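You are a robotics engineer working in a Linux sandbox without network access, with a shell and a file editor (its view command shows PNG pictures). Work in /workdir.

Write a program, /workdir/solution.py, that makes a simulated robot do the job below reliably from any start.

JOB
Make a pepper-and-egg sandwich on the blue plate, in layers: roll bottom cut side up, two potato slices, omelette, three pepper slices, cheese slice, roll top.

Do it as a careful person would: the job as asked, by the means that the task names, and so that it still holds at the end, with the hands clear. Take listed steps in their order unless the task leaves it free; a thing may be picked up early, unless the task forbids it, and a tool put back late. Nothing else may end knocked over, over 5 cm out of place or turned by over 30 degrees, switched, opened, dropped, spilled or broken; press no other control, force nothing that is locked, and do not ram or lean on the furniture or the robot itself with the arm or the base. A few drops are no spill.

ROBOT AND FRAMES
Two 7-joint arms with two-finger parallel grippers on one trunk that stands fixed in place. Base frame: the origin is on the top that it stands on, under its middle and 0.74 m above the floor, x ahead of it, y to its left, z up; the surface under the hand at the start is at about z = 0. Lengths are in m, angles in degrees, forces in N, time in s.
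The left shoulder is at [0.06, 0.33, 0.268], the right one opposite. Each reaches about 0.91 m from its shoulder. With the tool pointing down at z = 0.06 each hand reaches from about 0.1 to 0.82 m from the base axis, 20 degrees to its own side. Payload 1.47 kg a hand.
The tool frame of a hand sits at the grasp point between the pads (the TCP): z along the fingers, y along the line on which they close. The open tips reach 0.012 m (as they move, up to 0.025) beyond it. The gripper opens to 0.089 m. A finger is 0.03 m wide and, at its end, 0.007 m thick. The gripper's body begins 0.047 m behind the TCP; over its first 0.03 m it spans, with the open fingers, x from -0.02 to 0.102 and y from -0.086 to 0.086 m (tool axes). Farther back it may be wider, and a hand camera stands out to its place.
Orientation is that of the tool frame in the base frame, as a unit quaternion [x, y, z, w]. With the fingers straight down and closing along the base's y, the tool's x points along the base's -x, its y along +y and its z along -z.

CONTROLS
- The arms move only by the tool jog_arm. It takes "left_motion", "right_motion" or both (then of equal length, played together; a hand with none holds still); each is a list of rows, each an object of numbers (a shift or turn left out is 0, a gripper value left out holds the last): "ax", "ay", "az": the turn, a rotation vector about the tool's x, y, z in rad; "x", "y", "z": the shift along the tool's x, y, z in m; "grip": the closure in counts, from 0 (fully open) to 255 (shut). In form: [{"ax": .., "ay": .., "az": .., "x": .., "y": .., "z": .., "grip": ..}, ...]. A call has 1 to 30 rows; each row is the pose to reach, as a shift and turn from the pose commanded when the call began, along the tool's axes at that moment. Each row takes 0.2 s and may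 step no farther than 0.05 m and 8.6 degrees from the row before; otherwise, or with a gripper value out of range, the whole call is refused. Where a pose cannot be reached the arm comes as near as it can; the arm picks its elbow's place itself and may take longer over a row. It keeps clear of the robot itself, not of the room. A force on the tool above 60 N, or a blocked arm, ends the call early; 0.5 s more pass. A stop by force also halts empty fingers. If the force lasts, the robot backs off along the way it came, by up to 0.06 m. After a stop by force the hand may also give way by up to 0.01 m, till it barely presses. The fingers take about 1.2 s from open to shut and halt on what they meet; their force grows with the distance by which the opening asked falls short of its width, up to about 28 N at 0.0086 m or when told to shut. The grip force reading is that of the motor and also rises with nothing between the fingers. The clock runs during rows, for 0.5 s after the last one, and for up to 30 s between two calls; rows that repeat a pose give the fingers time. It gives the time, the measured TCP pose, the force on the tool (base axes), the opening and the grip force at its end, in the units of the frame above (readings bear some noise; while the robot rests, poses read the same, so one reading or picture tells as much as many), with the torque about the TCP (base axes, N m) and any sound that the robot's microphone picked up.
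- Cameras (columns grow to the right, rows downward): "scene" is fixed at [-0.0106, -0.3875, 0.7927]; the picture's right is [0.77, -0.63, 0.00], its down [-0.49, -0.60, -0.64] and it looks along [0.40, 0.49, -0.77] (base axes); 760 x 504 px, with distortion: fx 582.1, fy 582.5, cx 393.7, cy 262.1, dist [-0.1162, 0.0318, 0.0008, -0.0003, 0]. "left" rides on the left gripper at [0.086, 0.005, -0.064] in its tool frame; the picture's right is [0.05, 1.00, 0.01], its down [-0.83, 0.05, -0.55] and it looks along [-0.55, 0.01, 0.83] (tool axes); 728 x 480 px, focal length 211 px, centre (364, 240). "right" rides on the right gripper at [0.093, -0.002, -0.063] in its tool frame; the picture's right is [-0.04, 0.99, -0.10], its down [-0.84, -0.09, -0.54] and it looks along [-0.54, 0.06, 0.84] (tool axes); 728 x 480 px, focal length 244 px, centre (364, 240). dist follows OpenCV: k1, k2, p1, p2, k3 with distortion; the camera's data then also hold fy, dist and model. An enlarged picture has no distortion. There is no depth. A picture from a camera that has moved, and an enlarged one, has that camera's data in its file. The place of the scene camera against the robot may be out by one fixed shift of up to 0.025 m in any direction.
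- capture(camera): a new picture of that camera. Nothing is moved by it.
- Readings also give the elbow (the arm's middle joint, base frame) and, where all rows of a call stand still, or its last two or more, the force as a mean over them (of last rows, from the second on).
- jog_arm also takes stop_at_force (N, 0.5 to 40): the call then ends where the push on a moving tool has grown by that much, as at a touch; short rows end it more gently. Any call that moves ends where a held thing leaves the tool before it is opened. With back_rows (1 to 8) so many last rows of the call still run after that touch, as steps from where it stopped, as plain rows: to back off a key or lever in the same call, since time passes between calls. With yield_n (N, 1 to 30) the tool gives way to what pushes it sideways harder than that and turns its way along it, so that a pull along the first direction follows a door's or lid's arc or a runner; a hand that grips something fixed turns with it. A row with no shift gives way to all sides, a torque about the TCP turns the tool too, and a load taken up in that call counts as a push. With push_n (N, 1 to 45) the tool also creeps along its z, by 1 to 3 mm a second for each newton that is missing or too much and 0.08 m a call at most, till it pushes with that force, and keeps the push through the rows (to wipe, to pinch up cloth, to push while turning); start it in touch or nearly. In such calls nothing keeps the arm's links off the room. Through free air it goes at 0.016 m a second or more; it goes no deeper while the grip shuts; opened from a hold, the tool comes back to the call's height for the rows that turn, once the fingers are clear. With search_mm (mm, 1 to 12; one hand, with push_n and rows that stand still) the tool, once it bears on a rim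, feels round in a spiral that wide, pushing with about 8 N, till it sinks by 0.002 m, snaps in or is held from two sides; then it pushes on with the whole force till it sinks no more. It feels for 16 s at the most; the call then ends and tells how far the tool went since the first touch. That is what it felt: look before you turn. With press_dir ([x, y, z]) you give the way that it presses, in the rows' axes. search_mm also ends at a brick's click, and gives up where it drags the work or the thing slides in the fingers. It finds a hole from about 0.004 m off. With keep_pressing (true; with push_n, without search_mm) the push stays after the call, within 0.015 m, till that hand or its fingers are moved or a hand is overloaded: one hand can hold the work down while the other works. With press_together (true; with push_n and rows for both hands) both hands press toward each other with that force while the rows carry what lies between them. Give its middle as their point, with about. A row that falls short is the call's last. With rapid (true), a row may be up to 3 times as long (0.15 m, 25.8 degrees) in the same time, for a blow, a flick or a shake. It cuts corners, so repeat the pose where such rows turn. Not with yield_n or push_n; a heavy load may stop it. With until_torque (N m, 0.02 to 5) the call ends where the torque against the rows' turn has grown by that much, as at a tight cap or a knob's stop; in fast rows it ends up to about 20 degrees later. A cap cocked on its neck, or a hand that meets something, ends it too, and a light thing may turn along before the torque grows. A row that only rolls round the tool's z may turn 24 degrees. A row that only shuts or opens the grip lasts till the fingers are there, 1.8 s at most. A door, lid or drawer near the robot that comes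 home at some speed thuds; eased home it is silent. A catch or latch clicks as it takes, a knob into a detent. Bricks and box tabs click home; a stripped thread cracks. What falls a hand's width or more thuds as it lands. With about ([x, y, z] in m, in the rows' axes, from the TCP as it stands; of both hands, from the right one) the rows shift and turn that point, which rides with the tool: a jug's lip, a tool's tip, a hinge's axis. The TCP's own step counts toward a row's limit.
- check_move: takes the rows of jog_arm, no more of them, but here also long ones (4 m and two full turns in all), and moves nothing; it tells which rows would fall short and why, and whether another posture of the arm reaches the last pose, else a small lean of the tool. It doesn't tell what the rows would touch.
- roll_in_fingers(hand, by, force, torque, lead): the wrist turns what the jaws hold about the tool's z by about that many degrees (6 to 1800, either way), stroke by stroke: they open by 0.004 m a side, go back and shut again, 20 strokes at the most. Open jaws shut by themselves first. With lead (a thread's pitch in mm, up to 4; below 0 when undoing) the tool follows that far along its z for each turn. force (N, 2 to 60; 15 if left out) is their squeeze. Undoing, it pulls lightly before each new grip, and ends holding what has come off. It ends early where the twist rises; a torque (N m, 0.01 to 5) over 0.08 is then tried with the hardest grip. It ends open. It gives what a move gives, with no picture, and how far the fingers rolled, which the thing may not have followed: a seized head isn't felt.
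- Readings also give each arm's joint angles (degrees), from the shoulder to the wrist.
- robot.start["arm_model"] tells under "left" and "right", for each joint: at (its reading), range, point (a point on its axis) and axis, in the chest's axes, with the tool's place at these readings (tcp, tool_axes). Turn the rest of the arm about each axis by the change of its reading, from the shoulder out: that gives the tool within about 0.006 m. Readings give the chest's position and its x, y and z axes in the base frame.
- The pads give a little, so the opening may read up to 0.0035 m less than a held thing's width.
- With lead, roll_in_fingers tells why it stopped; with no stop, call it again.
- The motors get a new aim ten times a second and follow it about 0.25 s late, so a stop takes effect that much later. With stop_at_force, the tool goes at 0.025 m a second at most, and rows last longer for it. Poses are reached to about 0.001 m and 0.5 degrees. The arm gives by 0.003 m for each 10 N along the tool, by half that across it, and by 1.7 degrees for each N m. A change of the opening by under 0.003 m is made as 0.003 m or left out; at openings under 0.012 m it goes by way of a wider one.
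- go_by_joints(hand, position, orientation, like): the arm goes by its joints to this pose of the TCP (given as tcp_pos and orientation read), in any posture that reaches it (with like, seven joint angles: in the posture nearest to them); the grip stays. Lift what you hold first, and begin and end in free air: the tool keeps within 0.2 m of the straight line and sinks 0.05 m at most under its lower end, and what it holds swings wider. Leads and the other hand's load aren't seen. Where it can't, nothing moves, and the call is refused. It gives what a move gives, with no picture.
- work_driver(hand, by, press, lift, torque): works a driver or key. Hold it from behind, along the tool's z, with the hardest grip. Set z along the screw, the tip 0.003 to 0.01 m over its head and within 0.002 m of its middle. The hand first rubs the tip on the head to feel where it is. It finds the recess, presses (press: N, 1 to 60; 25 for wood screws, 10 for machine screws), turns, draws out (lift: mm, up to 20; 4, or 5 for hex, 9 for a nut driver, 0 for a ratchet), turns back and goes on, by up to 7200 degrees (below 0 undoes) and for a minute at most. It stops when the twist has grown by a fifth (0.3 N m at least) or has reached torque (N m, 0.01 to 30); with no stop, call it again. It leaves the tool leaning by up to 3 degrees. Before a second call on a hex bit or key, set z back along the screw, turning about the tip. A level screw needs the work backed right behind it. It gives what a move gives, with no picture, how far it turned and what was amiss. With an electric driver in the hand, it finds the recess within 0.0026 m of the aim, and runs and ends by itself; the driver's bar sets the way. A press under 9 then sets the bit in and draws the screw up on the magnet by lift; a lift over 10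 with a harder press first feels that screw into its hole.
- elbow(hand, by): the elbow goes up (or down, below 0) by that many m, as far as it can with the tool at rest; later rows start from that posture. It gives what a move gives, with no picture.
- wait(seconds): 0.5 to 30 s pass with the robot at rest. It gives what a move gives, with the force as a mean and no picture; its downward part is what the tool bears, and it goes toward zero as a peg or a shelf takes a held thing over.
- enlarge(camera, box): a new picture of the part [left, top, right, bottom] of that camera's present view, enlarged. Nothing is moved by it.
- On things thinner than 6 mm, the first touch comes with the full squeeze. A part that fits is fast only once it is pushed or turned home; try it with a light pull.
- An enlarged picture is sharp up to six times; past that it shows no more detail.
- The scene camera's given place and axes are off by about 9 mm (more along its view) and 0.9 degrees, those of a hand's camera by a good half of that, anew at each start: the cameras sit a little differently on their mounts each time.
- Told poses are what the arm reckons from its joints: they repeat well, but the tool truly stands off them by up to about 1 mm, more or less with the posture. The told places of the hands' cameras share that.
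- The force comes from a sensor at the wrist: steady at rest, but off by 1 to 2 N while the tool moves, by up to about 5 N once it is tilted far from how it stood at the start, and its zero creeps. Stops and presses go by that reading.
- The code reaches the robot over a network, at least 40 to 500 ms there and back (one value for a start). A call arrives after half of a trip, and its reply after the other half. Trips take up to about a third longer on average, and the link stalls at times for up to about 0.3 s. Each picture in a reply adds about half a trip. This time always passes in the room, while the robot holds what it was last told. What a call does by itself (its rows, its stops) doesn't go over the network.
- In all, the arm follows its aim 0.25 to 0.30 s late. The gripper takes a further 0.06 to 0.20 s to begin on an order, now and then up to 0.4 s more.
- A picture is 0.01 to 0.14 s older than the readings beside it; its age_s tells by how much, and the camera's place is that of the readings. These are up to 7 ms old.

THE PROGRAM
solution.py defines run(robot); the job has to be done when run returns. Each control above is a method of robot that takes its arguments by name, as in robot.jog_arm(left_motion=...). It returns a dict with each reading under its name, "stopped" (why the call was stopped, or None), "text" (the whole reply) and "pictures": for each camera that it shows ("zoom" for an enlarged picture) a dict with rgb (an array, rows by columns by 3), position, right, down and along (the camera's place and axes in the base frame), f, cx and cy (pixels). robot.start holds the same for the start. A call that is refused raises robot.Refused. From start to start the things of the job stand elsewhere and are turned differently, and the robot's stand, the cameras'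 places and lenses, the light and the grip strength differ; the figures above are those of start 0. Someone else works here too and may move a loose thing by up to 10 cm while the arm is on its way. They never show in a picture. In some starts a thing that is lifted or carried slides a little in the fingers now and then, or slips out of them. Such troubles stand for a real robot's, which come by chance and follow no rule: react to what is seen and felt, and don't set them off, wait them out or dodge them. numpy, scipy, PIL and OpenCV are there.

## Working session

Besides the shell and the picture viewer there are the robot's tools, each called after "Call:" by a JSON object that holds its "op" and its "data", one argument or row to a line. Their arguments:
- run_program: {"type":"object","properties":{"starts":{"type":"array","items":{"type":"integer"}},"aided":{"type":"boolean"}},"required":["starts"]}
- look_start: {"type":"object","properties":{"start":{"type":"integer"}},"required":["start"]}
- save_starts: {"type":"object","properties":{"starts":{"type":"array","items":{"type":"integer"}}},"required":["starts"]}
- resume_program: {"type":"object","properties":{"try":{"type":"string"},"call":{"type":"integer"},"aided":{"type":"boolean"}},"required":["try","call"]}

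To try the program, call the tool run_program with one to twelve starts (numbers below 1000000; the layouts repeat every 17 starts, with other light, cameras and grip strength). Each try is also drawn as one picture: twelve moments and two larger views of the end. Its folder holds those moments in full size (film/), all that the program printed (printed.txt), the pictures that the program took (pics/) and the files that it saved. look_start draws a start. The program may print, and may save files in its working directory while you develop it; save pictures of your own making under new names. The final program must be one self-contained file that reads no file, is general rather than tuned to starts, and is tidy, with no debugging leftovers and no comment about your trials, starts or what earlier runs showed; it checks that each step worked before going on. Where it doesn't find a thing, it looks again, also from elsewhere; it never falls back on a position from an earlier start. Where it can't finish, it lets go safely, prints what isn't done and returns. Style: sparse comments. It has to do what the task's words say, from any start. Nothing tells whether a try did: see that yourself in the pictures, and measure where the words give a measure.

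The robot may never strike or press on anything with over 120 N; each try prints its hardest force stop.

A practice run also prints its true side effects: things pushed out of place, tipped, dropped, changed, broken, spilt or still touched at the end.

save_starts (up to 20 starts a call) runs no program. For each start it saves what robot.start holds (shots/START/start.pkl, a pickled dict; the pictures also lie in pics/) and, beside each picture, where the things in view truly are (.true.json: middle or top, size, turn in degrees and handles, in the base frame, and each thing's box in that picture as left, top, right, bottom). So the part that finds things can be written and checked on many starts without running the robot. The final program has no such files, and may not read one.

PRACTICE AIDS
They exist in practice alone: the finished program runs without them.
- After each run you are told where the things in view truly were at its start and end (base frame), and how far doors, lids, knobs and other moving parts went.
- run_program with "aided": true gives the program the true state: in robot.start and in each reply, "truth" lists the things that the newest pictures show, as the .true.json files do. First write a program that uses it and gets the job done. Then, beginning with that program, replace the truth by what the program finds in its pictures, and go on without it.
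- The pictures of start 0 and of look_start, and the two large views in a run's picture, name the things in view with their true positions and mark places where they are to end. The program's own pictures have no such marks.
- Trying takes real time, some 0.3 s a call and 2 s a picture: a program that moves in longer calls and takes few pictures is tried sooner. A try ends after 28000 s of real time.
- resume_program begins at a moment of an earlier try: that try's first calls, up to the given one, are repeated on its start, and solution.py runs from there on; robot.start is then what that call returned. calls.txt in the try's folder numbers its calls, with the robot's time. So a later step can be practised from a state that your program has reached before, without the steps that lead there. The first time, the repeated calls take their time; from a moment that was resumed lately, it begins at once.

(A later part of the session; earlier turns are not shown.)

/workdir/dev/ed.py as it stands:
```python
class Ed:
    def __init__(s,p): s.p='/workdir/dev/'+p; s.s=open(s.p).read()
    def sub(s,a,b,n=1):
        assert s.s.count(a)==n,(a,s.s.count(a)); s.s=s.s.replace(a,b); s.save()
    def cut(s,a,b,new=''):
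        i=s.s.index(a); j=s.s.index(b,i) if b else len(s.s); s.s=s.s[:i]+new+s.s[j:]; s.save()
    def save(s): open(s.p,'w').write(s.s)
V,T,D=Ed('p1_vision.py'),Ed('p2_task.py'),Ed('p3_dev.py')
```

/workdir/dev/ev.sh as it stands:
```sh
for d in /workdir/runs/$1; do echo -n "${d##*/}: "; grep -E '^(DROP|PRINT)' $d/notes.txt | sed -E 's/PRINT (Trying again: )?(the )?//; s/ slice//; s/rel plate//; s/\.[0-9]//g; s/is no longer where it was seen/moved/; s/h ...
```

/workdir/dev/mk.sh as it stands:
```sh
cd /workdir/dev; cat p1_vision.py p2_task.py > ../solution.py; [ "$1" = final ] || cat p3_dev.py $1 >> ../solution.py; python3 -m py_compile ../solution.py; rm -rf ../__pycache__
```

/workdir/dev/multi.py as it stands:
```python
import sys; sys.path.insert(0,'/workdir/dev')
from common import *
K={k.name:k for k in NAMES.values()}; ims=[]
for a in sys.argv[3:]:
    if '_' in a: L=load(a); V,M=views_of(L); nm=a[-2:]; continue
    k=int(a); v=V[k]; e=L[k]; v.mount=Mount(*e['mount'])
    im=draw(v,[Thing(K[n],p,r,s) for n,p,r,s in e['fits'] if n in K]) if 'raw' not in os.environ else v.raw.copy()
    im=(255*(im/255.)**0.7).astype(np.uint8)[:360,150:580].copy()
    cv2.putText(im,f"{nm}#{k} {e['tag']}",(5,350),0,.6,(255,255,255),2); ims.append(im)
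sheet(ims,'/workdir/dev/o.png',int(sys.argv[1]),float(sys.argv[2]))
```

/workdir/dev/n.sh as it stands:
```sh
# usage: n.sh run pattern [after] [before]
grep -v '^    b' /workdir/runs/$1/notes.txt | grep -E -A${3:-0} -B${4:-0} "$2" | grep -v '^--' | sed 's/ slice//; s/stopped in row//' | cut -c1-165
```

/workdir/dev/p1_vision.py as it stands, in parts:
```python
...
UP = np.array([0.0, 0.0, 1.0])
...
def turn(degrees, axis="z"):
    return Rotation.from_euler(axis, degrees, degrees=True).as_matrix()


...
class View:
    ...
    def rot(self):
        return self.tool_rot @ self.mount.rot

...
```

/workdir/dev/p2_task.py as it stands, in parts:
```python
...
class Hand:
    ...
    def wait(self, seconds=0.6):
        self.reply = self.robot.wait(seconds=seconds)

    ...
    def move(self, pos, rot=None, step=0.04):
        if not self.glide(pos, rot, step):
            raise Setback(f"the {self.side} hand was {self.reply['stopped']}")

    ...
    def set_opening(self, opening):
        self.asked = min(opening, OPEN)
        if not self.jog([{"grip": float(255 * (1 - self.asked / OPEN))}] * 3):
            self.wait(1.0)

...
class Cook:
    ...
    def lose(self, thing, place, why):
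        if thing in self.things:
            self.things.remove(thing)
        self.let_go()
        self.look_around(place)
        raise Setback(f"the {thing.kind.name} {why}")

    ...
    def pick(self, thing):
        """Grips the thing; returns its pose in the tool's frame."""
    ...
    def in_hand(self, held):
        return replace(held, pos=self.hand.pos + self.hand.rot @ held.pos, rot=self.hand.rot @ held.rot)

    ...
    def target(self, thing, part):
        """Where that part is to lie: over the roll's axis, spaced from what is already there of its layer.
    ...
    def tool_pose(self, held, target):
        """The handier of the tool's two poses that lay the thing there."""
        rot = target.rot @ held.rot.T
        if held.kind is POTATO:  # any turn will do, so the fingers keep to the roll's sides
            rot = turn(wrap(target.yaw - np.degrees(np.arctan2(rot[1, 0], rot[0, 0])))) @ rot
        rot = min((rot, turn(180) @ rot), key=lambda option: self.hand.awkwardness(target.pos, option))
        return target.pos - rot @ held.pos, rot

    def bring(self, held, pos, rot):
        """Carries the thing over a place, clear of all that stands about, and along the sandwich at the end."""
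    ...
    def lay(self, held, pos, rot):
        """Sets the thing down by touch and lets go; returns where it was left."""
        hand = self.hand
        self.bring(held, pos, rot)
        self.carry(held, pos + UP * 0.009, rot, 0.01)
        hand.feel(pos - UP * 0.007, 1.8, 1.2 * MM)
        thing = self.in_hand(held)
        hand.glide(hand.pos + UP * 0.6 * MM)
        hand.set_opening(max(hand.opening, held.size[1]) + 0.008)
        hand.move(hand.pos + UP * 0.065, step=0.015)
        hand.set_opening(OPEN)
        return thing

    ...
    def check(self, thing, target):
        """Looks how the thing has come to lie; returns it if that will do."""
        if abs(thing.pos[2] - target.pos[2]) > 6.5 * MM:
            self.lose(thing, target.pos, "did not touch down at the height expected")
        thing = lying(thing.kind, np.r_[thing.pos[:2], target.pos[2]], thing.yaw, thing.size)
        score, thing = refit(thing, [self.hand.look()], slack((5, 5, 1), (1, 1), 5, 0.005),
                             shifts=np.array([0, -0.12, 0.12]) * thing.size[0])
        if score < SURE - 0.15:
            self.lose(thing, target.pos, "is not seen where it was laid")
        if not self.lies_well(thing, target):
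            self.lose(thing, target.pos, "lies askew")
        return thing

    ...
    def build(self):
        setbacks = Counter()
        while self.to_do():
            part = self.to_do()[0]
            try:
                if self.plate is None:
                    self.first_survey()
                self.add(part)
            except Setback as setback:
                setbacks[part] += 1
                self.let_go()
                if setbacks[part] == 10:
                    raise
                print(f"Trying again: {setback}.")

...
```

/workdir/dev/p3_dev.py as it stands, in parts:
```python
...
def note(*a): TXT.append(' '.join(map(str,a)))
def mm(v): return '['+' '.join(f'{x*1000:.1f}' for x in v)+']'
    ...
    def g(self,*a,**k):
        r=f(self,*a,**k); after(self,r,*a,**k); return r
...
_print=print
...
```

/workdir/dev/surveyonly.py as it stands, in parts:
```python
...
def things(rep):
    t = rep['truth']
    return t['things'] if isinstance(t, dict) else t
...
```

```bash
cd /workdir/dev; python3 - <<'E'
from ed import *
T.sub("hand.move(hand.pos + UP * 0.065, step=0.015)","hand.move(hand.pos - hand.rot[:, 2] * 0.065, step=0.015)")
E
cat > x6.py <<'E'

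import time as _t
_rng=np.random.default_rng(int(_t.time()*1000)%100000)
PLAN={4:3,6:3}
LAST=max(PLAN)
PARTS=PARTS[:LAST+1]
_add=Cook.add
def add(self,part):
    _add(self,part)
    if PLAN.get(part,0)>0:
        PLAN[part]-=1
        thing=self.laid.pop(part); self.things.append(thing); target=self.target(thing,part)
        held=self.pick(thing); self.tried.clear(); h=self.hand
        ax=self.plate.rot[:,0]*np.sign(self.plate.rot[:,0]@self.onward)*(1 if part in (0,7,8) else -1)
        pos=self.plate.pos+ax*_rng.uniform(0.055,0.14)+self.plate.rot[:,1]*_rng.uniform(-.012,.012)
        self.bring(held,*self.tool_pose(held,replace(target,pos=np.r_[pos[:2],target.pos[2]],rot=turn(self.plate.yaw+_rng.uniform(-20,20)))))
        h.move(h.pos-UP*held.size[2]*(part!=6 and part!=2)*0)
        h.set_opening(max(h.opening,held.size[1])+0.004); note('DROP',held.kind.name,'rel plate',mm((self.in_hand(held).pos-self.plate.pos)@self.plate.rot)); h.wait()
        self.lose(held,h.pos,'slipped')
Cook.add=add
def print(*a): note('PRINT',*a); 'Trying' in a[0] or _print(*a)
E
cd ..; bash dev/mk.sh x6.py
```

```text
(no output)
```

Call:
{"op": "run_program", "data": {
  "starts": [59,62,66,63],
  "aided": true
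}}

```text
start 59: the program ran to its end; ended at 1464 s after 675 calls; force stops 0; side effects: none; picture: runs/031_start59/film.png
truly, at the start (base frame, m): roll bottom middle [0.3, -0.315, 0.018], turned 101.0 degrees; potato slice middle [0.373, -0.325, 0.015], turned 73.0 degrees; potato slice middle [0.454, -0.351, 0.015], turned -55.0 degrees; omelette middle [0.415, 0.083, 0.013], turned 96.0 degrees; roasted pepper slice middle [0.345, -0.257, 0.014], turned -76.0 degrees; roasted pepper slice middle [0.405, -0.223, 0.014], turned -90.0 degrees; roasted pepper slice middle [0.439, -0.242, 0.014], turned -84.0 degrees; cheese slice middle [0.198, 0.132, 0.033], turned 88.0 degrees; roll top middle [0.385, 0.281, 0.019], turned 87.0 degrees; blue oval plate middle [0.296, -0.049, 0.014], turned -85.0 degrees; beech cutting board middle [0.326, -0.075, 0.0], turned -83.0 degrees; black griddle middle [0.36, -0.295, 0.012], turned 97.0 degrees; cheddar block middle [0.201, 0.132, 0.018], turned -94.0 degrees
truly, at the end (base frame, m): roll bottom middle [0.295, -0.045, 0.019], turned 94.0 degrees; potato slice middle [0.293, -0.01, 0.033], turned 94.0 degrees; potato slice middle [0.298, -0.083, 0.033], turned -84.0 degrees; omelette middle [0.296, -0.045, 0.046], turned 94.0 degrees; roasted pepper slice middle [0.31, -0.126, 0.015], turned 20.0 degrees; roasted pepper slice middle [0.293, -0.013, 0.058], turned -175.0 degrees; roasted pepper slice middle [0.298, -0.049, 0.058], turned 5.0 degrees; cheese slice middle [0.198, 0.132, 0.033], turned 88.0 degrees; roll top middle [0.385, 0.282, 0.019], turned 87.0 degrees; blue oval plate middle [0.296, -0.049, 0.014], turned -85.0 degrees; beech cutting board middle [0.326, -0.075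, 0.0], turned -83.0 degrees; black griddle middle [0.36, -0.295, 0.012], turned 97.0 degrees; cheddar block middle [0.201, 0.132, 0.018], turned -94.0 degrees
Not finished: no pepper slice is to be seen. Still to be laid: pepper slice.

start 62: the program ran to its end; ended at 1038 s after 564 calls; force stops 0; side effects: none; picture: runs/031_start62/film.png
truly, at the start (base frame, m): roll bottom middle [0.514, 0.186, 0.008], turned -19.0 degrees; potato slice middle [0.312, -0.172, 0.013], turned 41.0 degrees; potato slice middle [0.231, -0.199, 0.013], turned -121.0 degrees; omelette middle [0.393, -0.241, 0.015], turned 96.0 degrees; roasted pepper slice middle [0.309, -0.312, 0.012], turned 49.0 degrees; roasted pepper slice middle [0.276, -0.278, 0.012], turned 83.0 degrees; roasted pepper slice middle [0.227, -0.278, 0.012], turned -55.0 degrees; cheese slice middle [0.254, 0.257, 0.032], turned 86.0 degrees; roll top middle [0.343, 0.247, 0.017], turned 90.0 degrees; blue oval plate middle [0.315, 0.039, 0.012], turned -79.0 degrees; black griddle middle [0.322, -0.245, 0.01], turned -93.0 degrees; beech cutting board middle [0.33, -0.004, -0.002], turned -92.0 degrees
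truly, at the end (base frame, m): roll bottom middle [0.316, 0.038, 0.017], turned -79.0 degrees; potato slice middle [0.308, 0.075, 0.031], turned 102.0 degrees; potato slice middle [0.323, 0.003, 0.031], turned 104.0 degrees; omelette middle [0.315, 0.039, 0.044], turned 102.0 degrees; roasted pepper slice middle [0.305, 0.074, 0.056], turned -169.0 degrees; roasted pepper slice middle [0.324, 0.005, 0.056], turned -170.0 degrees; roasted pepper slice middle [0.315, 0.042, 0.056], turned -169.0 degrees; cheese slice middle [0.254, 0.257, 0.032], turned 86.0 degrees; roll top middle [0.343, 0.247, 0.017], turned 90.0 degrees; blue oval plate middle [0.315, 0.039, 0.012], turned -79.0 degrees; black griddle middle [0.322, -0.245, 0.01], turned -93.0 degrees; beech cutting board middle [0.33, -0.004, -0.002], turned -92.0 degrees; cheddar block middle [0.253, 0.259, 0.017], turned 93.0 degrees

start 66: the program ran to its end; ended at 899 s after 512 calls; force stops 0; side effects: none; picture: runs/031_start66/film.png
truly, at the start (base frame, m): roll bottom middle [0.471, 0.027, 0.011], turned -93.0 degrees; potato slice middle [0.421, -0.306, 0.012], turned 12.0 degrees; potato slice middle [0.504, -0.287, 0.012], turned -14.0 degrees; omelette middle [0.327, -0.256, 0.014], turned -88.0 degrees; roasted pepper slice middle [0.369, -0.179, 0.011], turned -43.0 degrees; roasted pepper slice middle [0.432, -0.179, 0.011], turned -68.0 degrees; roasted pepper slice middle [0.475, -0.165, 0.011], turned 138.0 degrees; cheese slice middle [0.232, 0.188, 0.027], turned 111.0 degrees; roll top middle [0.316, 0.263, 0.016], turned -35.0 degrees; blue oval plate middle [0.34, -0.004, 0.011], turned -79.0 degrees; black griddle middle [0.397, -0.254, 0.009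], turned 101.0 degrees; beech cutting board middle [0.38, -0.036, -0.003], turned -82.0 degrees; cheddar block middle [0.228, 0.187, 0.013], turned -84.0 degrees
truly, at the end (base frame, m): roll bottom middle [0.34, -0.005, 0.016], turned -79.0 degrees; potato slice middle [0.332, 0.031, 0.029], turned 101.0 degrees; omelette middle [0.34, -0.006, 0.042], turned -80.0 degrees; roasted pepper slice middle [0.348, -0.039, 0.054], turned 10.0 degrees; roasted pepper slice middle [0.342, -0.002, 0.054], turned 10.0 degrees; roasted pepper slice middle [0.335, 0.031, 0.054], turned -171.0 degrees; cheese slice middle [0.232, 0.188, 0.027], turned 111.0 degrees; roll top middle [0.316, 0.263, 0.016], turned -35.0 degrees; blue oval plate middle [0.34, -0.004, 0.011], turned -79.0 degrees; black griddle middle [0.397, -0.254, 0.009], turned 101.0 degrees; beech cutting board middle [0.38, -0.036, -0.003], turned -82.0 degrees; cheddar block middle [0.228, 0.187, 0.013], turned -84.0 degrees

start 63: the program ran to its end; ended at 1157 s after 641 calls; force stops 0; side effects: none; picture: runs/031_start63/film.png
truly, at the start (base frame, m): roll bottom middle [0.488, 0.071, 0.008], turned 96.0 degrees; potato slice middle [0.295, -0.342, 0.015], turned -78.0 degrees; potato slice middle [0.37, -0.341, 0.015], turned -88.0 degrees; omelette middle [0.225, -0.268, 0.017], turned -88.0 degrees; roasted pepper slice middle [0.295, -0.217, 0.014], turned -78.0 degrees; roasted pepper slice middle [0.349, -0.186, 0.014], turned -110.0 degrees; roasted pepper slice middle [0.38, -0.235, 0.014], turned -92.0 degrees; cheese slice middle [0.224, 0.213, 0.033], turned 12.0 degrees; roll top middle [0.402, 0.28, 0.019], turned -64.0 degrees; blue oval plate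 middle [0.297, -0.009, 0.014], turned -85.0 degrees; black griddle middle [0.291, -0.26, 0.012], turned 87.0 degrees; beech cutting board middle [0.314, -0.03, -0.001], turned -91.0 degrees; cheddar block middle [0.226, 0.216, 0.018], turned 18.0 degrees
truly, at the end (base frame, m): roll bottom middle [0.298, 0.002, 0.018], turned 97.0 degrees; potato slice middle [0.292, 0.037, 0.032], turned -83.0 degrees; potato slice middle [0.301, -0.035, 0.032], turned -82.0 degrees; omelette middle [0.298, 0.001, 0.045], turned -84.0 degrees; roasted pepper slice middle [0.295, -0.005, 0.058], turned -174.0 degrees; roasted pepper slice middle [0.283, -0.077, 0.015], turned -32.0 degrees; roasted pepper slice middle [0.296, 0.03, 0.058], turned 5.0 degrees; cheese slice middle [0.224, 0.213, 0.033], turned 12.0 degrees; roll top middle [0.402, 0.28, 0.019], turned -64.0 degrees; blue oval plate middle [0.296, -0.01, 0.014], turned -84.0 degrees; black griddle middle [0.291, -0.26, 0.012], turned 87.0 degrees; beech cutting board middle [0.314, -0.03, -0.001], turned -91.0 degrees; cheddar block middle [0.226, 0.216, 0.018], turned 18.0 degrees
Not finished: the pepper slice was not caught. Still to be laid: pepper slice.
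```

```bash
cd /workdir; bash dev/ev.sh '031*' | sed 's/pepper //g; s/did not touch down at the height expected/height/g' | cut -c1-520
```

```text
031_start59: DROP  [-109 -4 61] DROP  [-80 -12 62] blocked. blocked. blocked. blocked. slipped!. was not caught. DROP  [-126 -6 61] blocked. blocked. blocked. was not caught. Not finished: no is to be seen. Still to be laid: slice. 
031_start62: DROP  [-120 11 61] DROP  [-108 -1 60] DROP  [-61 6 60] blocked. DROP  [-125 0 68] DROP  [-58 7 69] DROP  [-99 5 70] 
031_start63: DROP  [-138 -6 61] DROP  [-84 2 61] moved. moved. blocked. lies askew. unseen. DROP  [-116 6 60] DROP  [-129 -3 69] DROP  [-77 10 71] blocked. blocked. blocked. blocked. slipped!. was not caught. was not caught. Not finished: the was not caught. Still to be laid: slice. 
031_start66: potato moved. DROP  [-116 10 60] DROP  [-66 -9 61] DROP  [-90 -3 61] DROP  [-111 10 69] DROP  [-116 -6 69] DROP  [-123 7 69] 
```

```bash
cd /workdir; f(){ awk -v n=$2 '/DROP pepper/{c++} c==n' runs/031_start$1/notes.txt | grep -v -E ' S |griddle|roll top|cheese|blue plate|carry|is_gone|b0.[89].  pepper .* t0$' | sed 's/ slice//; s/pepper //; s/Trying again: //' | cut -c1-125 | head -$3; echo; }; f 59 3 30; f 63 2 40; f 63 5 8
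```

```text
DROP rel plate [-126.0 -6.8 61.1]
update [74, 75, 76]
    b0.92  [404.1 -223.0 14.1] y89 t1 s[64.0 19.7] ERR [0.1 0.0 0.1] y-0 t1
    b0.92  [317.1 -182.7 25.2] y129 t0 s[63.4 18.7] ERR [-0.9 0.3 1.2] y0 t-7
PRINT the slipped.
GRIP right (0, 0) merit 12.0 gaps 14.0 lean -0
  #77 confirm b0.92 v1.0 d[0.4 0.2 -0.2] [403.9 -222.6 13.8] y88 t1 s[63.3 19.5] ERR [-0.1 0.4 -0.2] y-1 t1
  feel True left [0.8 -0.1 3.6] t756.5 [404.7 -222.9 34.1] w33.9/33.7 g0.1 Fz0.6
  #78 confirm b0.88 v1.0 d[0.6 -0.1 -0.3] [404.1 -222.0 13.5] y88 t1 s[63.9 19.3] ERR [0.1 1.0 -0.5] y-1 t1
    close t759.7 [404.8 -223.0 36.9] w18.9/15.5 g10.5 Fz0.4
    close t761.0 [404.9 -223.0 36.9] w18.9/16.8 g6.7 Fz0.3
  pinch 15.5 True t761.0 [404.9 -223.0 36.9] w18.9/16.8 g6.7 Fz0.3 right [ 13   3   4 152   0  26 -71]
  feel True left [0.2 -0.2 8.6] t776.9 [293.3 -13.5 80.8] w18.9/16.8 g7.3 Fz0.6
  #80 check b0.92 v1.0 d[-1.3 -0.1 -0.5] [292.1 -13.7 55.6] y5 t0 s[63.9 19.7] ERR [-0.9 0.3 -2.4] y-1 t0
GRIP right (0, 0) merit 12.0 gaps 14.0 lean -0
  #81 confirm b0.91 v1.0 d[1.2 -0.1 -0.4] [316.5 -181.7 24.9] y129 t0 s[61.3 18.8] ERR [-1.5 1.3 0.9] y-0 t-7
  feel True left [-0.1 0.8 1.5] t801.8 [316.4 -181.0 43.2] w32.9/32.7 g0.0 Fz0.6
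  #82 confirm b0.76 v1.0 d[-0.1 -0.3 -0.5] [316.7 -181.5 24.3] y129 t1 s[61.7 18.7] ERR [-1.3 1.5 0.3] y-0 t-6
    close t805.5 [317.0 -181.2 45.3] w18.5/14.7 g12.4 Fz0.4
    close t806.9 [317.0 -181.2 45.3] w18.9/16.4 g7.1 Fz0.3
  pinch 14.7 True t806.9 [317.0 -181.2 45.3] w18.9/16.4 g7.1 Fz0.3 right [ 37 -10  -8 164  -3  26 -97]
  feel True left [0.3 0.6 9.4] t823.5 [296.5 -49.2 79.0] w18.9/16.4 g6.4 Fz0.7
  #84 check b0.93 v1.0 d[-1.4 0.0 0.2] [298.1 -49.1 56.3] y-175 t0 s[63.4 18.7] ERR [0.1 0.9 -1.7] y-0 t0
update [85, 86, 87, 88, 89, 90, 91, 92]
    b0.36  [311.8 -129.4 19.7] y-156 t1 s[63.2 9.0] ERR [0.8 -2.4 2.7] y2 t-165
GRIP right (90, 0) merit -25.6 gaps 5.0 lean -0
  feel True left [0.5 0.4 16.0] t926.5 [312.4 -128.9 42.4] w66.8/67.1 g0.0 Fz0.6
update [94, 95, 96]
PRINT the has something in the fingers' way.
update [97, 98, 99, 100, 101, 102, 103, 104]

DROP rel plate [-84.4 2.4 61.8]
update [39, 40, 41]
    b0.88  [306.8 -157.6 22.3] y94 t11 s[66.6 20.5] ERR [-0.2 1.4 2.3] y0 t-0
    b0.67  [289.8 -90.2 21.5] y159 t1 s[67.5 9.0] ERR [-1.2 -1.2 0.5] y1 t-108
PRINT the slipped.
GRIP right (90, 0) merit -24.5 gaps 5.0 lean -0
  #42 confirm b0.00 v0.4 d[0.4 -0.6 -0.2] [289.6 -89.5 21.3] y158 t1 s[66.3 9.0] ERR [-1.4 -0.5 0.3] y0 t-108
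update [43, 44, 45]
    b0.89  [306.8 -157.6 22.3] y94 t11 s[66.6 20.5] ERR [-0.2 1.4 2.3] y0 t-0
    b0.65  [289.9 -90.1 21.4] y159 t1 s[67.5 9.0] ERR [-1.1 -1.1 0.4] y1 t-108
PRINT the is no longer where it was seen.
GRIP right (90, 0) merit -27.1 gaps 5.0 lean -0
  #46 confirm b0.00 v0.4 d[0.6 -0.5 -0.2] [289.5 -89.5 21.2] y158 t1 s[66.3 9.0] ERR [-1.5 -0.5 0.2] y0 t-108
update [47, 48, 49]
    b0.89  [306.8 -157.6 22.3] y94 t11 s[66.6 20.5] ERR [-0.2 1.4 2.3] y0 t-0
    b0.64  [289.8 -90.1 21.0] y159 t1 s[67.5 9.0] ERR [-1.2 -1.1 -0.0] y1 t-108
PRINT the is no longer where it was seen.
GRIP right (90, -0.009) merit -27.4 gaps 5.0 lean -0
  #50 confirm b0.89 v0.5 d[0.3 -0.4 -0.1] [289.6 -89.6 20.8] y159 t1 s[66.7 9.0] ERR [-1.4 -0.6 -0.2] y1 t-108
  feel True left [0.5 0.0 14.7] t460.7 [286.9 -98.0 40.9] w72.0/71.4 g0.4 Fz0.6
update [51, 52, 53]
    b0.88  [306.8 -157.6 22.3] y94 t11 s[66.6 20.5] ERR [-0.2 1.4 2.3] y0 t-0
    b0.65  [290.2 -90.2 21.0] y159 t1 s[67.5 9.0] ERR [-0.8 -1.2 -0.0] y0 t-108
PRINT the has something in the fingers' way.
GRIP right (90, 0.009) merit -27.7 gaps 5.0 lean -0
  feel True left [0.9 0.5 12.5] t491.5 [294.3 -81.3 38.8] w72.0/71.4 g0.3 Fz0.6
    close t494.3 [294.4 -81.4 41.6] w65.5/62.3 g8.6 Fz0.7
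    close t495.5 [294.4 -81.4 41.5] w66.1/63.4 g7.0 Fz0.1
  pinch 62.3 True t495.5 [294.4 -81.4 41.5] w66.1/63.4 g7.0 Fz0.1 right [ 27  -1  19 155   3  27 -25]
  feel True left [-0.2 0.3 9.3] t508.7 [292.3 47.3 75.6] w66.1/63.4 g7.7 Fz0.8
  #57 check b0.64 v1.0 d[0.8 0.5 0.1] [293.4 27.1 62.2] y-172 t0 s[67.5 9.0] ERR [-0.6 0.1 -0.8] y3 t-85
update [58, 59, 60]
    b0.80  [306.8 -157.6 22.3] y94 t11 s[66.6 20.5] ERR [-0.2 1.4 2.3] y0 t-0
    b0.65  [294.1 26.5 66.4] y-174 t2 s[66.7 9.0] ERR [0.1 -0.5 3.4] y1 t-83
PRINT the lies askew.
GRIP right (0, 0) merit 12.0 gaps 14.0 lean -0
  #61 confirm b0.85 v1.0 d[-3.4 -0.3 -0.4] [297.5 27.2 65.9] y-175 t2 s[65.7 8.9] ERR [3.5 0.2 2.9] y-0 t-83
  feel False left [0.6 -0.3 -0.0] t544.5 [298.4 27.0 78.4] w23.2/23.0 g0.0 Fz0.8
  #62 confirm b0.66 v1.0 d[-0.8 0.0 -0.4] [298.3 27.2 65.5] y-175 t2 s[66.0 8.9] ERR [4.3 0.2 2.5] y-0 t-83
    close t547.5 [297.7 27.1 83.7] w8.7/4.9 g19.9 Fz0.0

DROP rel plate [-77.4 10.1 71.4]
update [96, 97, 98]
    b0.79  [281.5 -78.3 16.2] y147 t0 s[67.6 18.7] ERR [-1.5 -0.3 1.2] y0 t-180
PRINT the slipped.
GRIP right (90, -0.009) merit -26.8 gaps 5.0 lean -0
  feel True left [-0.0 0.2 14.3] t877.4 [276.6 -85.7 40.8] w71.7/71.5 g0.0 Fz0.8
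update [100, 101, 102]
    b0.80  [282.1 -78.0 16.5] y147 t0 s[67.5 18.8] ERR [-0.9 -0.0 1.5] y0 t-180
```

```bash
cd /workdir; sed -i 's/^PLAN=.*/PLAN={0:1,1:1,2:1,3:1,7:2,8:2}/; /UP\*held.size\[2\]/d; s/uniform(0.055,0.14)/uniform(0.04,0.16)/' dev/x6.py; bash dev/mk.sh x6.py
```

```text
(no output)
```

Call:
{"op": "run_program", "data": {
  "starts": [60,61,65,67,68],
  "aided": true
}}

```text
start 60: the program ran to its end; ended at 1343 s after 698 calls; force stops 0; side effects: none; picture: runs/032_start60/film.png
truly, at the start (base frame, m): roll bottom middle [0.574, 0.147, 0.013], turned -176.0 degrees; potato slice middle [0.363, -0.298, 0.019], turned -179.0 degrees; potato slice middle [0.44, -0.31, 0.019], turned -26.0 degrees; omelette middle [0.298, -0.248, 0.021], turned -98.0 degrees; roasted pepper slice middle [0.367, -0.201, 0.018], turned -54.0 degrees; roasted pepper slice middle [0.414, -0.192, 0.018], turned -79.0 degrees; roasted pepper slice middle [0.46, -0.199, 0.018], turned 125.0 degrees; cheese slice middle [0.3, 0.225, 0.038], turned -174.0 degrees; roll top middle [0.55, 0.281, 0.022], turned -11.0 degrees; blue oval plate middle [0.357, -0.006, 0.018], turned -105.0 degrees; black griddle middle [0.364, -0.255, 0.016], turned 84.0 degrees; beech cutting board middle [0.376, -0.019, 0.004], turned -94.0 degrees; cheddar block middle [0.3, 0.231, 0.022], turned -173.0 degrees
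truly, at the end (base frame, m): roll bottom middle [0.358, -0.005, 0.023], turned 75.0 degrees; potato slice middle [0.35, -0.045, 0.037], turned -107.0 degrees; omelette middle [0.359, -0.007, 0.05], turned -105.0 degrees; roasted pepper slice middle [0.369, 0.025, 0.062], turned -13.0 degrees; roasted pepper slice middle [0.351, -0.04, 0.062], turned -14.0 degrees; roasted pepper slice middle [0.358, -0.006, 0.062], turned 165.0 degrees; cheese slice middle [0.358, -0.006, 0.069], turned -105.0 degrees; roll top middle [0.358, -0.005, 0.085], turned -104.0 degrees; blue oval plate middle [0.357, -0.006, 0.018], turned -105.0 degrees; black griddle middle [0.364, -0.255, 0.016], turned 84.0 degrees; beech cutting board middle [0.376, -0.019, 0.004], turned -94.0 degrees; cheddar block middle [0.3, 0.231, 0.022], turned -173.0 degrees

start 61: the program ran to its end; ended at 1176 s after 619 calls; force stops 0; side effects: none; picture: runs/032_start61/film.png
truly, at the start (base frame, m): roll bottom middle [0.49, 0.315, 0.011], turned 37.0 degrees; potato slice middle [0.441, -0.333, 0.013], turned -48.0 degrees; potato slice middle [0.51, -0.335, 0.013], turned -142.0 degrees; omelette middle [0.352, -0.291, 0.015], turned 119.0 degrees; roasted pepper slice middle [0.39, -0.217, 0.011], turned -117.0 degrees; roasted pepper slice middle [0.451, -0.228, 0.011], turned -94.0 degrees; roasted pepper slice middle [0.51, -0.233, 0.011], turned -50.0 degrees; cheese slice middle [0.29, 0.18, 0.029], turned 0.0 degrees; roll top middle [0.227, -0.001, 0.013], turned 102.0 degrees; blue oval plate middle [0.374, -0.043, 0.011], turned -71.0 degrees; beech cutting board middle [0.394, -0.045, -0.003], turned -85.0 degrees; cheddar block middle [0.29, 0.183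, 0.015], turned 160.0 degrees; black griddle middle [0.421, -0.277, 0.01], turned 101.0 degrees
truly, at the end (base frame, m): roll bottom middle [0.374, -0.043, 0.016], turned 109.0 degrees; potato slice middle [0.361, -0.009, 0.03], turned -68.0 degrees; potato slice middle [0.382, -0.082, 0.03], turned -126.0 degrees; omelette middle [0.374, -0.043, 0.044], turned 109.0 degrees; roasted pepper slice middle [0.385, -0.077, 0.055], turned -161.0 degrees; roasted pepper slice middle [0.366, -0.012, 0.055], turned 19.0 degrees; roasted pepper slice middle [0.378, -0.042, 0.055], turned 19.0 degrees; cheese slice middle [0.376, -0.045, 0.062], turned 108.0 degrees; roll top middle [0.374, -0.042, 0.078], turned 109.0 degrees; blue oval plate middle [0.374, -0.043, 0.011], turned -71.0 degrees; beech cutting board middle [0.394, -0.045, -0.003], turned -85.0 degrees; cheddar block middle [0.29, 0.184, 0.015], turned 161.0 degrees; black griddle middle [0.421, -0.278, 0.01], turned 101.0 degrees

start 65: the program ran to its end; ended at 1863 s after 906 calls; force stops 0; side effects: none; picture: runs/032_start65/film.png
truly, at the start (base frame, m): roll bottom middle [0.436, 0.239, 0.012], turned -35.0 degrees; potato slice middle [0.343, -0.29, 0.013], turned -120.0 degrees; potato slice middle [0.41, -0.312, 0.013], turned -22.0 degrees; omelette middle [0.253, -0.256, 0.015], turned 89.0 degrees; roasted pepper slice middle [0.319, -0.198, 0.012], turned -82.0 degrees; roasted pepper slice middle [0.367, -0.191, 0.012], turned 112.0 degrees; roasted pepper slice middle [0.418, -0.155, 0.012], turned 105.0 degrees; cheese slice middle [0.229, 0.207, 0.03], turned 113.0 degrees; roll top middle [0.317, 0.23, 0.017], turned 98.0 degrees; blue oval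 plate middle [0.283, 0.022, 0.012], turned -102.0 degrees; beech cutting board middle [0.312, -0.016, -0.002], turned -88.0 degrees; cheddar block middle [0.224, 0.208, 0.015], turned 107.0 degrees; black griddle middle [0.322, -0.243, 0.01], turned 97.0 degrees
truly, at the end (base frame, m): roll bottom middle [0.283, 0.023, 0.017], turned -103.0 degrees; potato slice middle [0.292, 0.057, 0.031], turned -102.0 degrees; omelette middle [0.283, 0.005, 0.044], turned 76.0 degrees; roasted pepper slice middle [0.292, 0.06, 0.057], turned -12.0 degrees; roasted pepper slice middle [0.284, 0.027, 0.057], turned -11.0 degrees; roasted pepper slice middle [0.276, -0.026, 0.056], turned -16.0 degrees; cheese slice middle [0.243, 0.127, 0.016], turned -137.0 degrees; roll top middle [0.317, 0.232, 0.017], turned 99.0 degrees; blue oval plate middle [0.283, 0.022, 0.012], turned -101.0 degrees; beech cutting board middle [0.312, -0.016, -0.002], turned -88.0 degrees; cheddar block middle [0.224, 0.208, 0.015], turned 107.0 degrees; black griddle middle [0.322, -0.243, 0.01], turned 97.0 degrees
Not finished: the cheese slice is not seen where it was laid. Still to be laid: pepper slice, cheese slice, roll top.

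start 67: the program ran to its end; ended at 1227 s after 699 calls; force stops 0; side effects: none; picture: runs/032_start67/film.png
truly, at the start (base frame, m): roll bottom middle [0.55, 0.145, 0.01], turned 51.0 degrees; potato slice middle [0.336, -0.313, 0.015], turned 149.0 degrees; potato slice middle [0.411, -0.296, 0.015], turned -28.0 degrees; omelette middle [0.264, -0.225, 0.016], turned -98.0 degrees; roasted pepper slice middle [0.349, -0.164, 0.013], turned 68.0 degrees; roasted pepper slice middle [0.382, -0.189, 0.013], turned 47.0 degrees; roasted pepper slice middle [0.438, -0.199, 0.013], turned -150.0 degrees; cheese slice middle [0.3, 0.245, 0.033], turned -104.0 degrees; roll top middle [0.4, 0.252, 0.019], turned -84.0 degrees; blue oval plate middle [0.341, 0.025, 0.014], turned -92.0 degrees; black griddle middle [0.334, -0.233, 0.011], turned 84.0 degrees; beech cutting board middle [0.362, -0.008, 0.0], turned -96.0 degrees; cheddar block middle [0.296, 0.247, 0.018], turned 84.0 degrees
truly, at the end (base frame, m): roll bottom middle [0.342, 0.027, 0.018], turned -91.0 degrees; potato slice middle [0.341, -0.013, 0.033], turned 86.0 degrees; potato slice middle [0.343, 0.061, 0.033], turned -89.0 degrees; omelette middle [0.342, 0.026, 0.046], turned -92.0 degrees; roasted pepper slice middle [0.343, 0.029, 0.058], turned 177.0 degrees; roasted pepper slice middle [0.339, -0.006, 0.058], turned 177.0 degrees; roasted pepper slice middle [0.344, 0.063, 0.058], turned -3.0 degrees; cheese slice middle [0.343, 0.028, 0.065], turned -93.0 degrees; roll top middle [0.342, 0.029, 0.081], turned -92.0 degrees; blue oval plate middle [0.341, 0.025, 0.014], turned -92.0 degrees; black griddle middle [0.334, -0.233, 0.011], turned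 84.0 degrees; beech cutting board middle [0.362, -0.008, 0.0], turned -96.0 degrees; cheddar block middle [0.29, 0.249, 0.018], turned 77.0 degrees

start 68: the program ran to its end; ended at 1232 s after 746 calls; force stops 0; side effects: none; picture: runs/032_start68/film.png
truly, at the start (base frame, m): roll bottom middle [0.545, 0.188, 0.009], turned 91.0 degrees; potato slice middle [0.345, -0.279, 0.021], turned -19.0 degrees; potato slice middle [0.44, -0.273, 0.021], turned -7.0 degrees; omelette middle [0.261, -0.18, 0.023], turned 91.0 degrees; roasted pepper slice middle [0.33, -0.156, 0.02], turned -48.0 degrees; roasted pepper slice middle [0.376, -0.144, 0.02], turned 125.0 degrees; roasted pepper slice middle [0.446, -0.178, 0.02], turned -83.0 degrees; cheese slice middle [0.245, 0.243, 0.038], turned 107.0 degrees; roll top middle [0.168, 0.214, 0.019], turned 90.0 degrees; blue oval plate middle [0.312, 0.048, 0.02], turned -74.0 degrees; black griddle middle [0.339, -0.207, 0.018], turned 87.0 degrees; beech cutting board middle [0.34, 0.001, 0.006], turned -89.0 degrees; cheddar block middle [0.242, 0.247, 0.024], turned 97.0 degrees
truly, at the end (base frame, m): roll bottom middle [0.313, 0.048, 0.025], turned 105.0 degrees; potato slice middle [0.32, 0.017, 0.039], turned -73.0 degrees; potato slice middle [0.303, 0.082, 0.039], turned 111.0 degrees; omelette middle [0.312, 0.05, 0.052], turned 107.0 degrees; roasted pepper slice middle [0.325, 0.015, 0.064], turned 16.0 degrees; roasted pepper slice middle [0.312, 0.048, 0.064], turned -164.0 degrees; roasted pepper slice middle [0.303, 0.083, 0.064], turned 16.0 degrees; cheese slice middle [0.311, 0.048, 0.071], turned 105.0 degrees; roll top middle [0.313, 0.048, 0.087],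 turned 106.0 degrees; blue oval plate middle [0.312, 0.048, 0.02], turned -74.0 degrees; black griddle middle [0.339, -0.207, 0.018], turned 87.0 degrees; beech cutting board middle [0.34, 0.001, 0.006], turned -89.0 degrees; cheddar block middle [0.243, 0.247, 0.024], turned 98.0 degrees
```

```bash
cd /workdir; bash dev/ev.sh '032*' | sed 's/did not touch down at the height expected/height/g; s/  */ /g' | cut -c1-620; awk '/DROP cheese/{c++} c>=1' runs/032_start65/notes.txt | grep -v -E ' S (roll b|potato|omel)|griddle|roll top|blue plate|carry|close t|confirm' | sed 's/ slice//; s/Trying again: //' | cut -c1-125 | head -60
```

```text
032_start60: DROP roll bottom [101 -6 56] roll bottom lies askew. DROP potato [-150 7 50] DROP potato [-126 3 51] DROP omelette [-70 -6 53] DROP cheese [124 -9 69] DROP cheese [67 -5 69] DROP roll top [78 2 86] DROP roll top [155 -4 87] 
032_start61: DROP roll bottom [132 -5 51] DROP potato [-112 -5 46] DROP potato [-121 1 46] DROP omelette [-42 9 49] pepper moved. DROP cheese [153 -5 71] DROP cheese [141 8 70] DROP roll top [151 6 87] DROP roll top [79 -11 86] 
032_start65: DROP roll bottom [66 -1 46] DROP potato [-151 -5 43] DROP potato [-102 2 47] DROP omelette [-138 -2 51] DROP cheese [55 7 68] cheese blocked. cheese was not caught. cheese moved. cheese was not caught. cheese moved. cheese was not caught. cheese was not caught. doubt. doubt. cheese blocked. Not finished: the cheese unseen. Still to be laid: pepper slice, cheese slice, roll top. 
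032_start67: DROP roll bottom [140 5 49] DROP potato [-131 8 45] DROP potato [-96 7 47] DROP omelette [-108 -4 50] DROP cheese [155 4 67] cheese slipped!. DROP cheese [84 3 70] roll top height. DROP roll top [54 -3 86] DROP roll top [126 -2 85] 
032_start68: DROP roll bottom [78 3 47] DROP potato [-95 2 44] DROP potato [-114 4 47] DROP omelette [-139 4 49] DROP cheese [78 -10 70] DROP cheese [158 10 71] right hand does not reach [055 008 05 ]. DROP roll top [114 6 86] DROP roll top [90 -9 87] roll top blocked. 
DROP cheese rel plate [55.8 7.1 68.6]
update [78, 79, 80]
    b0.48 S pepper [291.9 56.9 53.4] y169 t1 s[63.1 19.4] ERR [-0.1 -1.1 -3.6] y0 t1
    b0.62 S pepper [281.1 23.4 53.6] y-12 t0 s[64.5 19.2] ERR [-0.9 -0.6 -2.4] y-1 t0
    b0.61 S pepper [275.8 -11.5 54.0] y-13 t0 s[63.8 19.4] ERR [-1.2 -0.5 -2.0] y-1 t0
PRINT the cheese slipped.
update [81, 82, 83, 84, 85, 86, 87, 88]
    b0.42 S pepper [291.9 56.9 53.4] y169 t1 s[63.1 19.4] ERR [-0.1 -1.1 -3.6] y0 t1
    b0.56 S pepper [281.1 23.4 53.6] y-12 t0 s[64.5 19.2] ERR [-0.9 -0.6 -2.4] y-1 t0
    b0.64 S pepper [275.8 -11.5 54.0] y-13 t0 s[63.8 19.4] ERR [-1.2 -0.5 -2.0] y-1 t0
update [89, 90, 91, 92, 93, 94, 95, 96]
    b0.56  cheese [421.5 271.6 -1.1] y92 t0 s[126.9 45.8] ERR [142.5 161.6 -43.1] y13 t-35
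    b0.51 S pepper [291.9 56.9 53.4] y169 t1 s[63.1 19.4] ERR [-0.1 -1.1 -3.6] y0 t1
    b0.61 S pepper [281.1 23.4 53.6] y-12 t0 s[64.5 19.2] ERR [-0.9 -0.6 -2.4] y-1 t0
    b0.70 S pepper [275.8 -11.5 54.0] y-13 t0 s[63.8 19.4] ERR [-1.2 -0.5 -2.0] y-1 t0
GRIP left (0, 0) merit 12.0 gaps 14.0 lean -0
  feel True left [0.1 -0.3 9.4] t1044.1 [422.3 271.6 29.0] w24.8/25.0 g0.5 Fz1.2
  feel True left [-0.5 -0.5 2.7] t1049.6 [421.7 271.4 25.1] w60.1/59.8 g0.1 Fz0.9
  free_side -1 t1052.0 [421.9 271.4 25.0] w60.1/59.8 g0.1 Fz1.2
  feel False left [-0.1 0.6 0.4] t1054.1 [437.7 272.5 25.9] w60.1/59.8 g0.0 Fz0.3
  feel True left [0.1 0.0 3.0] t1055.4 [437.8 272.5 24.9] w60.1/59.8 g0.1 Fz0.7
  feel False left [0.3 -0.9 0.7] t1057.2 [450.1 272.0 24.6] w60.3/59.8 g1.9 Fz4.1
  feel True left [-0.1 0.2 22.1] t1059.8 [450.0 272.2 24.8] w60.1/59.8 g0.0 Fz1.5
update [98, 99, 100]
    b0.59  cheese [421.9 270.4 1.0] y92 t0 s[129.0 45.8] ERR [142.9 160.4 -41.0] y13 t-35
    b0.27 S pepper [291.9 56.9 53.4] y169 t1 s[63.1 19.4] ERR [-0.1 -0.1 -3.6] y0 t1
    b0.48 S pepper [281.1 23.4 53.6] y-12 t0 s[64.5 19.2] ERR [-0.9 0.4 -2.4] y-1 t0
    b0.52 S pepper [275.8 -11.5 54.0] y-13 t0 s[63.8 19.4] ERR [-1.2 0.5 -2.0] y-1 t0
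PRINT the cheese has something in the fingers' way.
GRIP left (0, 0) merit 9.5 gaps 14.0 lean -0
  feel True left [-0.2 -0.2 7.8] t1096.8 [422.2 268.7 29.3] w24.8/25.0 g0.1 Fz0.9
  feel True left [0.3 -0.3 2.5] t1102.4 [422.7 268.6 25.2] w59.6/59.8 g0.0 Fz0.7
  pinch 42.6 False t1107.3 [422.7 268.8 28.5] w38.8/39.1 g0.5 Fz0.8 left [ 25   6 -15 150   5  25 -83]
update [103, 104, 105]
    b0.58  cheese [272.2 107.5 31.6] y68 t21 s[128.1 46.6] ERR [-6.8 -2.5 -10.4] y-11 t-14
    b0.30 S pepper [291.9 56.9 53.4] y169 t1 s[63.1 19.4] ERR [-0.1 -0.1 -3.6] y0 t1
    b0.49 S pepper [281.1 23.4 53.6] y-12 t0 s[64.5 19.2] ERR [-0.9 0.4 -2.4] y-1 t0
    b0.52 S pepper [275.8 -11.5 54.0] y-13 t0 s[63.8 19.4] ERR [-1.2 0.5 -2.0] y-1 t0
PRINT the cheese was not caught.
GRIP left (0, -0.009) merit -9.5 gaps 6.0 lean -0
update [107, 108, 109]
    b0.60 S pepper [291.9 56.9 53.4] y169 t1 s[63.1 19.4] ERR [-0.1 -0.1 -3.6] y0 t1
    b0.69 S pepper [281.1 23.4 53.6] y-12 t0 s[64.5 19.2] ERR [-0.9 0.4 -2.4] y-1 t0
    b0.67 S pepper [275.8 -11.5 54.0] y-13 t0 s[63.8 19.4] ERR [-1.2 0.5 -2.0] y-1 t0
PRINT the cheese is no longer where it was seen.
update [110, 111, 112, 113, 114, 115, 116, 117]
    b0.43 S pepper [291.9 56.9 53.4] y169 t1 s[63.1 19.4] ERR [-0.1 -0.1 -3.6] y0 t1
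    b0.57 S pepper [281.1 23.4 53.6] y-12 t0 s[64.5 19.2] ERR [-0.9 0.4 -2.4] y-1 t0
    b0.64 S pepper [275.8 -11.5 54.0] y-13 t0 s[63.8 19.4] ERR [-1.2 0.5 -2.0] y-1 t0
update [118, 119, 120, 121, 122, 123, 124, 125]
    b0.56  cheese [421.6 269.9 -0.8] y92 t0 s[130.1 45.9] ERR [142.6 159.9 -42.8] y13 t-35
    b0.52 S pepper [291.9 56.9 53.4] y169 t1 s[63.1 19.4] ERR [-0.1 -0.1 -3.6] y0 t1
    b0.60 S pepper [281.1 23.4 53.6] y-12 t0 s[64.5 19.2] ERR [-0.9 0.4 -2.4] y-1 t0
    b0.70 S pepper [275.8 -11.5 54.0] y-13 t0 s[63.8 19.4] ERR [-1.2 0.5 -2.0] y-1 t0
GRIP left (0, 0.009) merit 9.3 gaps 7.0 lean -0
  feel True left [0.6 -0.2 9.2] t1325.4 [423.0 260.5 29.1] w25.6/25.0 g0.0 Fz0.1
  feel True left [0.3 0.1 3.7] t1330.4 [422.7 260.8 26.2] w52.4/52.9 g0.4 Fz1.0
  pinch 42.9 False t1335.4 [422.6 260.7 28.2] w39.6/39.4 g0.4 Fz1.5 left [ 48   7 -36 150  10  25 -85]
update [128, 129, 130]
    b0.57  cheese [268.2 106.5 25.6] y68 t21 s[125.9 46.6] ERR [-10.8 -3.5 -16.4] y-11 t-13
```

```bash
cd /workdir; bash dev/n.sh 032_start67 'roll top did not' 0 22 | grep -v is_gone | cut -c1-140 | tail -14; python3 dev/multi.py 3 1 032_start65 78 79 80
```

```text
  #98 check b0.70 v1.0 d[1.7 -0.4 0.2] cheese [342.2 29.9 63.8] y88 t0 s[124.5 49.9] ERR [0.2 0.9 -1.2] y-0 t0
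GRIP left (0, 0) merit 12.0 gaps 14.0 lean -0
  #99 confirm b0.68 v1.0 d[0.5 -2.0 -0.2] roll top [401.2 250.9 19.3] y96 t1 s[155.7 56.6] ERR [0.2 -1.1 0.3] y0 t1
  feel True left [0.1 0.1 3.1] t963.1 [401.2 251.0 23.8] w71.7/71.4 g0.2 Fz0.1
  #100 confirm b0.71 v1.0 d[0.1 0.0 -0.5] roll top [401.1 251.0 18.8] y96 t1 s[155.5 56.4] ERR [0.1 -1.0 -0.2] y0 t1
    close t966.7 [401.3 250.7 30.3] w47.3/43.3 g12.9 Fz3.2
    close t968.0 [401.1 250.8 30.2] w48.3/45.2 g10.1 Fz2.8
  pinch 43.3 True t968.0 [401.1 250.8 30.2] w48.3/45.2 g10.1 Fz2.8 left [ 21   2  -8 154  -1  23 -70]
  carry [0.5 0.0 -1.0] t970.6 [401.6 250.8 109.0] w48.3/45.2 g9.8 Fz-1.2
  carry [-1.0 0.4 0.5] t973.8 [340.8 28.8 109.5] w46.2/45.2 g4.6 Fz-1.0
  carry [0.3 -0.4 0.5] t975.2 [342.1 28.0 100.2] w47.6/45.2 g5.3 Fz-0.5
  feel True left [0.3 -0.5 16.1] t977.3 [342.1 27.9 99.8] w47.3/45.2 g7.9 Fz-0.1
update [102, 103, 104]
PRINT Trying again: the roll top did not touch down at the height expected.
```

View /workdir/dev/o.png

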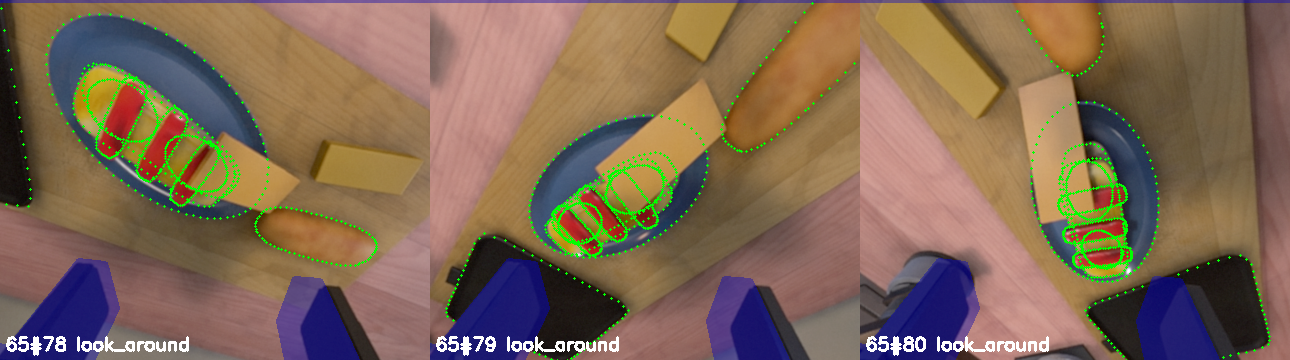

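```bash
cd /workdir; cat dev/pinches.py; python3 - <<'E'
import glob,re,collections
import numpy as np
d=collections.defaultdict(list)
for f in sorted(glob.glob('runs/02[3-9]*/notes.txt')+glob.glob('runs/03*/notes.txt')):
    kind=None; cl=[]
    for l in open(f):
        m=re.match(r'  #\d+ confirm .*?\] ([a-z ]+) \[',l)
        if m: kind=m.group(1)
        m=re.match(r'    close .* w([\d.]+)/([\d.]+) g([\d.]+)',l)
        if m: cl.append(tuple(map(float,m.groups())))
        if l.startswith('  pinch'):
            if 'True' in l: d[kind].append((max(c[2] for c in cl),cl[0][0]-cl[0][1],cl[-1][2],len(cl)))
            cl=[]
for k,v in d.items():
    v=np.array(v); q=[0,5,25,50,75,95,100]
    print(k,len(v),'peakF',np.percentile(v[:,0],q).round(1),'gap',np.percentile(v[:,1],q).round(1),'finalF',np.percentile(v[:,2],q).round(1))
E
```

```text
import sys,glob,re
for d in sorted(glob.glob('/workdir/runs/'+sys.argv[1])):
    kind=None; seq=[]; out={}
    for l in open(d+'/notes.txt'):
        m=re.search(r'confirm .*\] ([a-z ]+) \[',l)
        if m: kind=m[1]; seq=[]
        if 'STOP' in l: seq.append('STOP')
        m=re.search(r'close .* w([\d.]+)/([\d.]+) g([\d.]+)',l)
        if m: seq.append(tuple(map(float,m.groups())))
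        m=re.search(r'pinch ([\d.]+)',l)
        if m:
            w=float(m[1]); out.setdefault(kind,[]).append(' '.join(s if s=='STOP' else f'{w-s[0]:.1f}+{s[0]-s[1]:.1f}:{s[2]}' for s in seq))
    print(d.split('start')[-1],'; '.join(f"{k.replace('roll ','')[:3]} {' | '.join(v)}" for k,v in out.items() if re.search(sys.argv[2],k)))
roll bottom 80 peakF [ 3.5  4.9  6.1  7.4  9.3 11.8 14.2] gap [1.7 2.  2.5 2.8 3.7 4.3 5.1] finalF [ 3.5  4.9  6.1  6.6  7.6  9.5 10.8]
potato slice 158 peakF [ 0.6  5.2  7.   9.  10.9 16.3 18.5] gap [0.1 2.  2.5 3.4 4.  5.  5.9] finalF [ 0.6  3.8  5.6  6.2  6.8  8.  17.8]
omelette 80 peakF [ 3.6  4.1  5.2  6.9  8.5 12.7 16.3] gap [-1.4  1.6  2.2  2.6  3.1  3.9  4.9] finalF [3.6 4.1 5.2 6.2 7.2 8.5 9. ]
pepper slice 253 peakF [ 0.1  4.7  7.1  8.8 10.4 12.8 19.9] gap [-0.2  2.1  2.7  3.   3.5  4.2  4.9] finalF [ 0.1  4.4  6.1  6.7  7.3  9.6 19.9]
cheese slice 78 peakF [ 0.   3.7  5.9  7.6  9.6 12.1 13.5] gap [0.3 1.7 2.4 2.8 3.1 3.8 4.4] finalF [0.  3.2 5.4 6.1 6.7 8.8 9.8]
roll top 64 peakF [ 3.3  4.1  5.4  7.2  9.4 12.4 13.9] gap [1.2 1.6 2.  2.7 3.4 4.  4.1] finalF [ 3.3  4.1  5.4  6.8  8.3  9.7 10.6]
```

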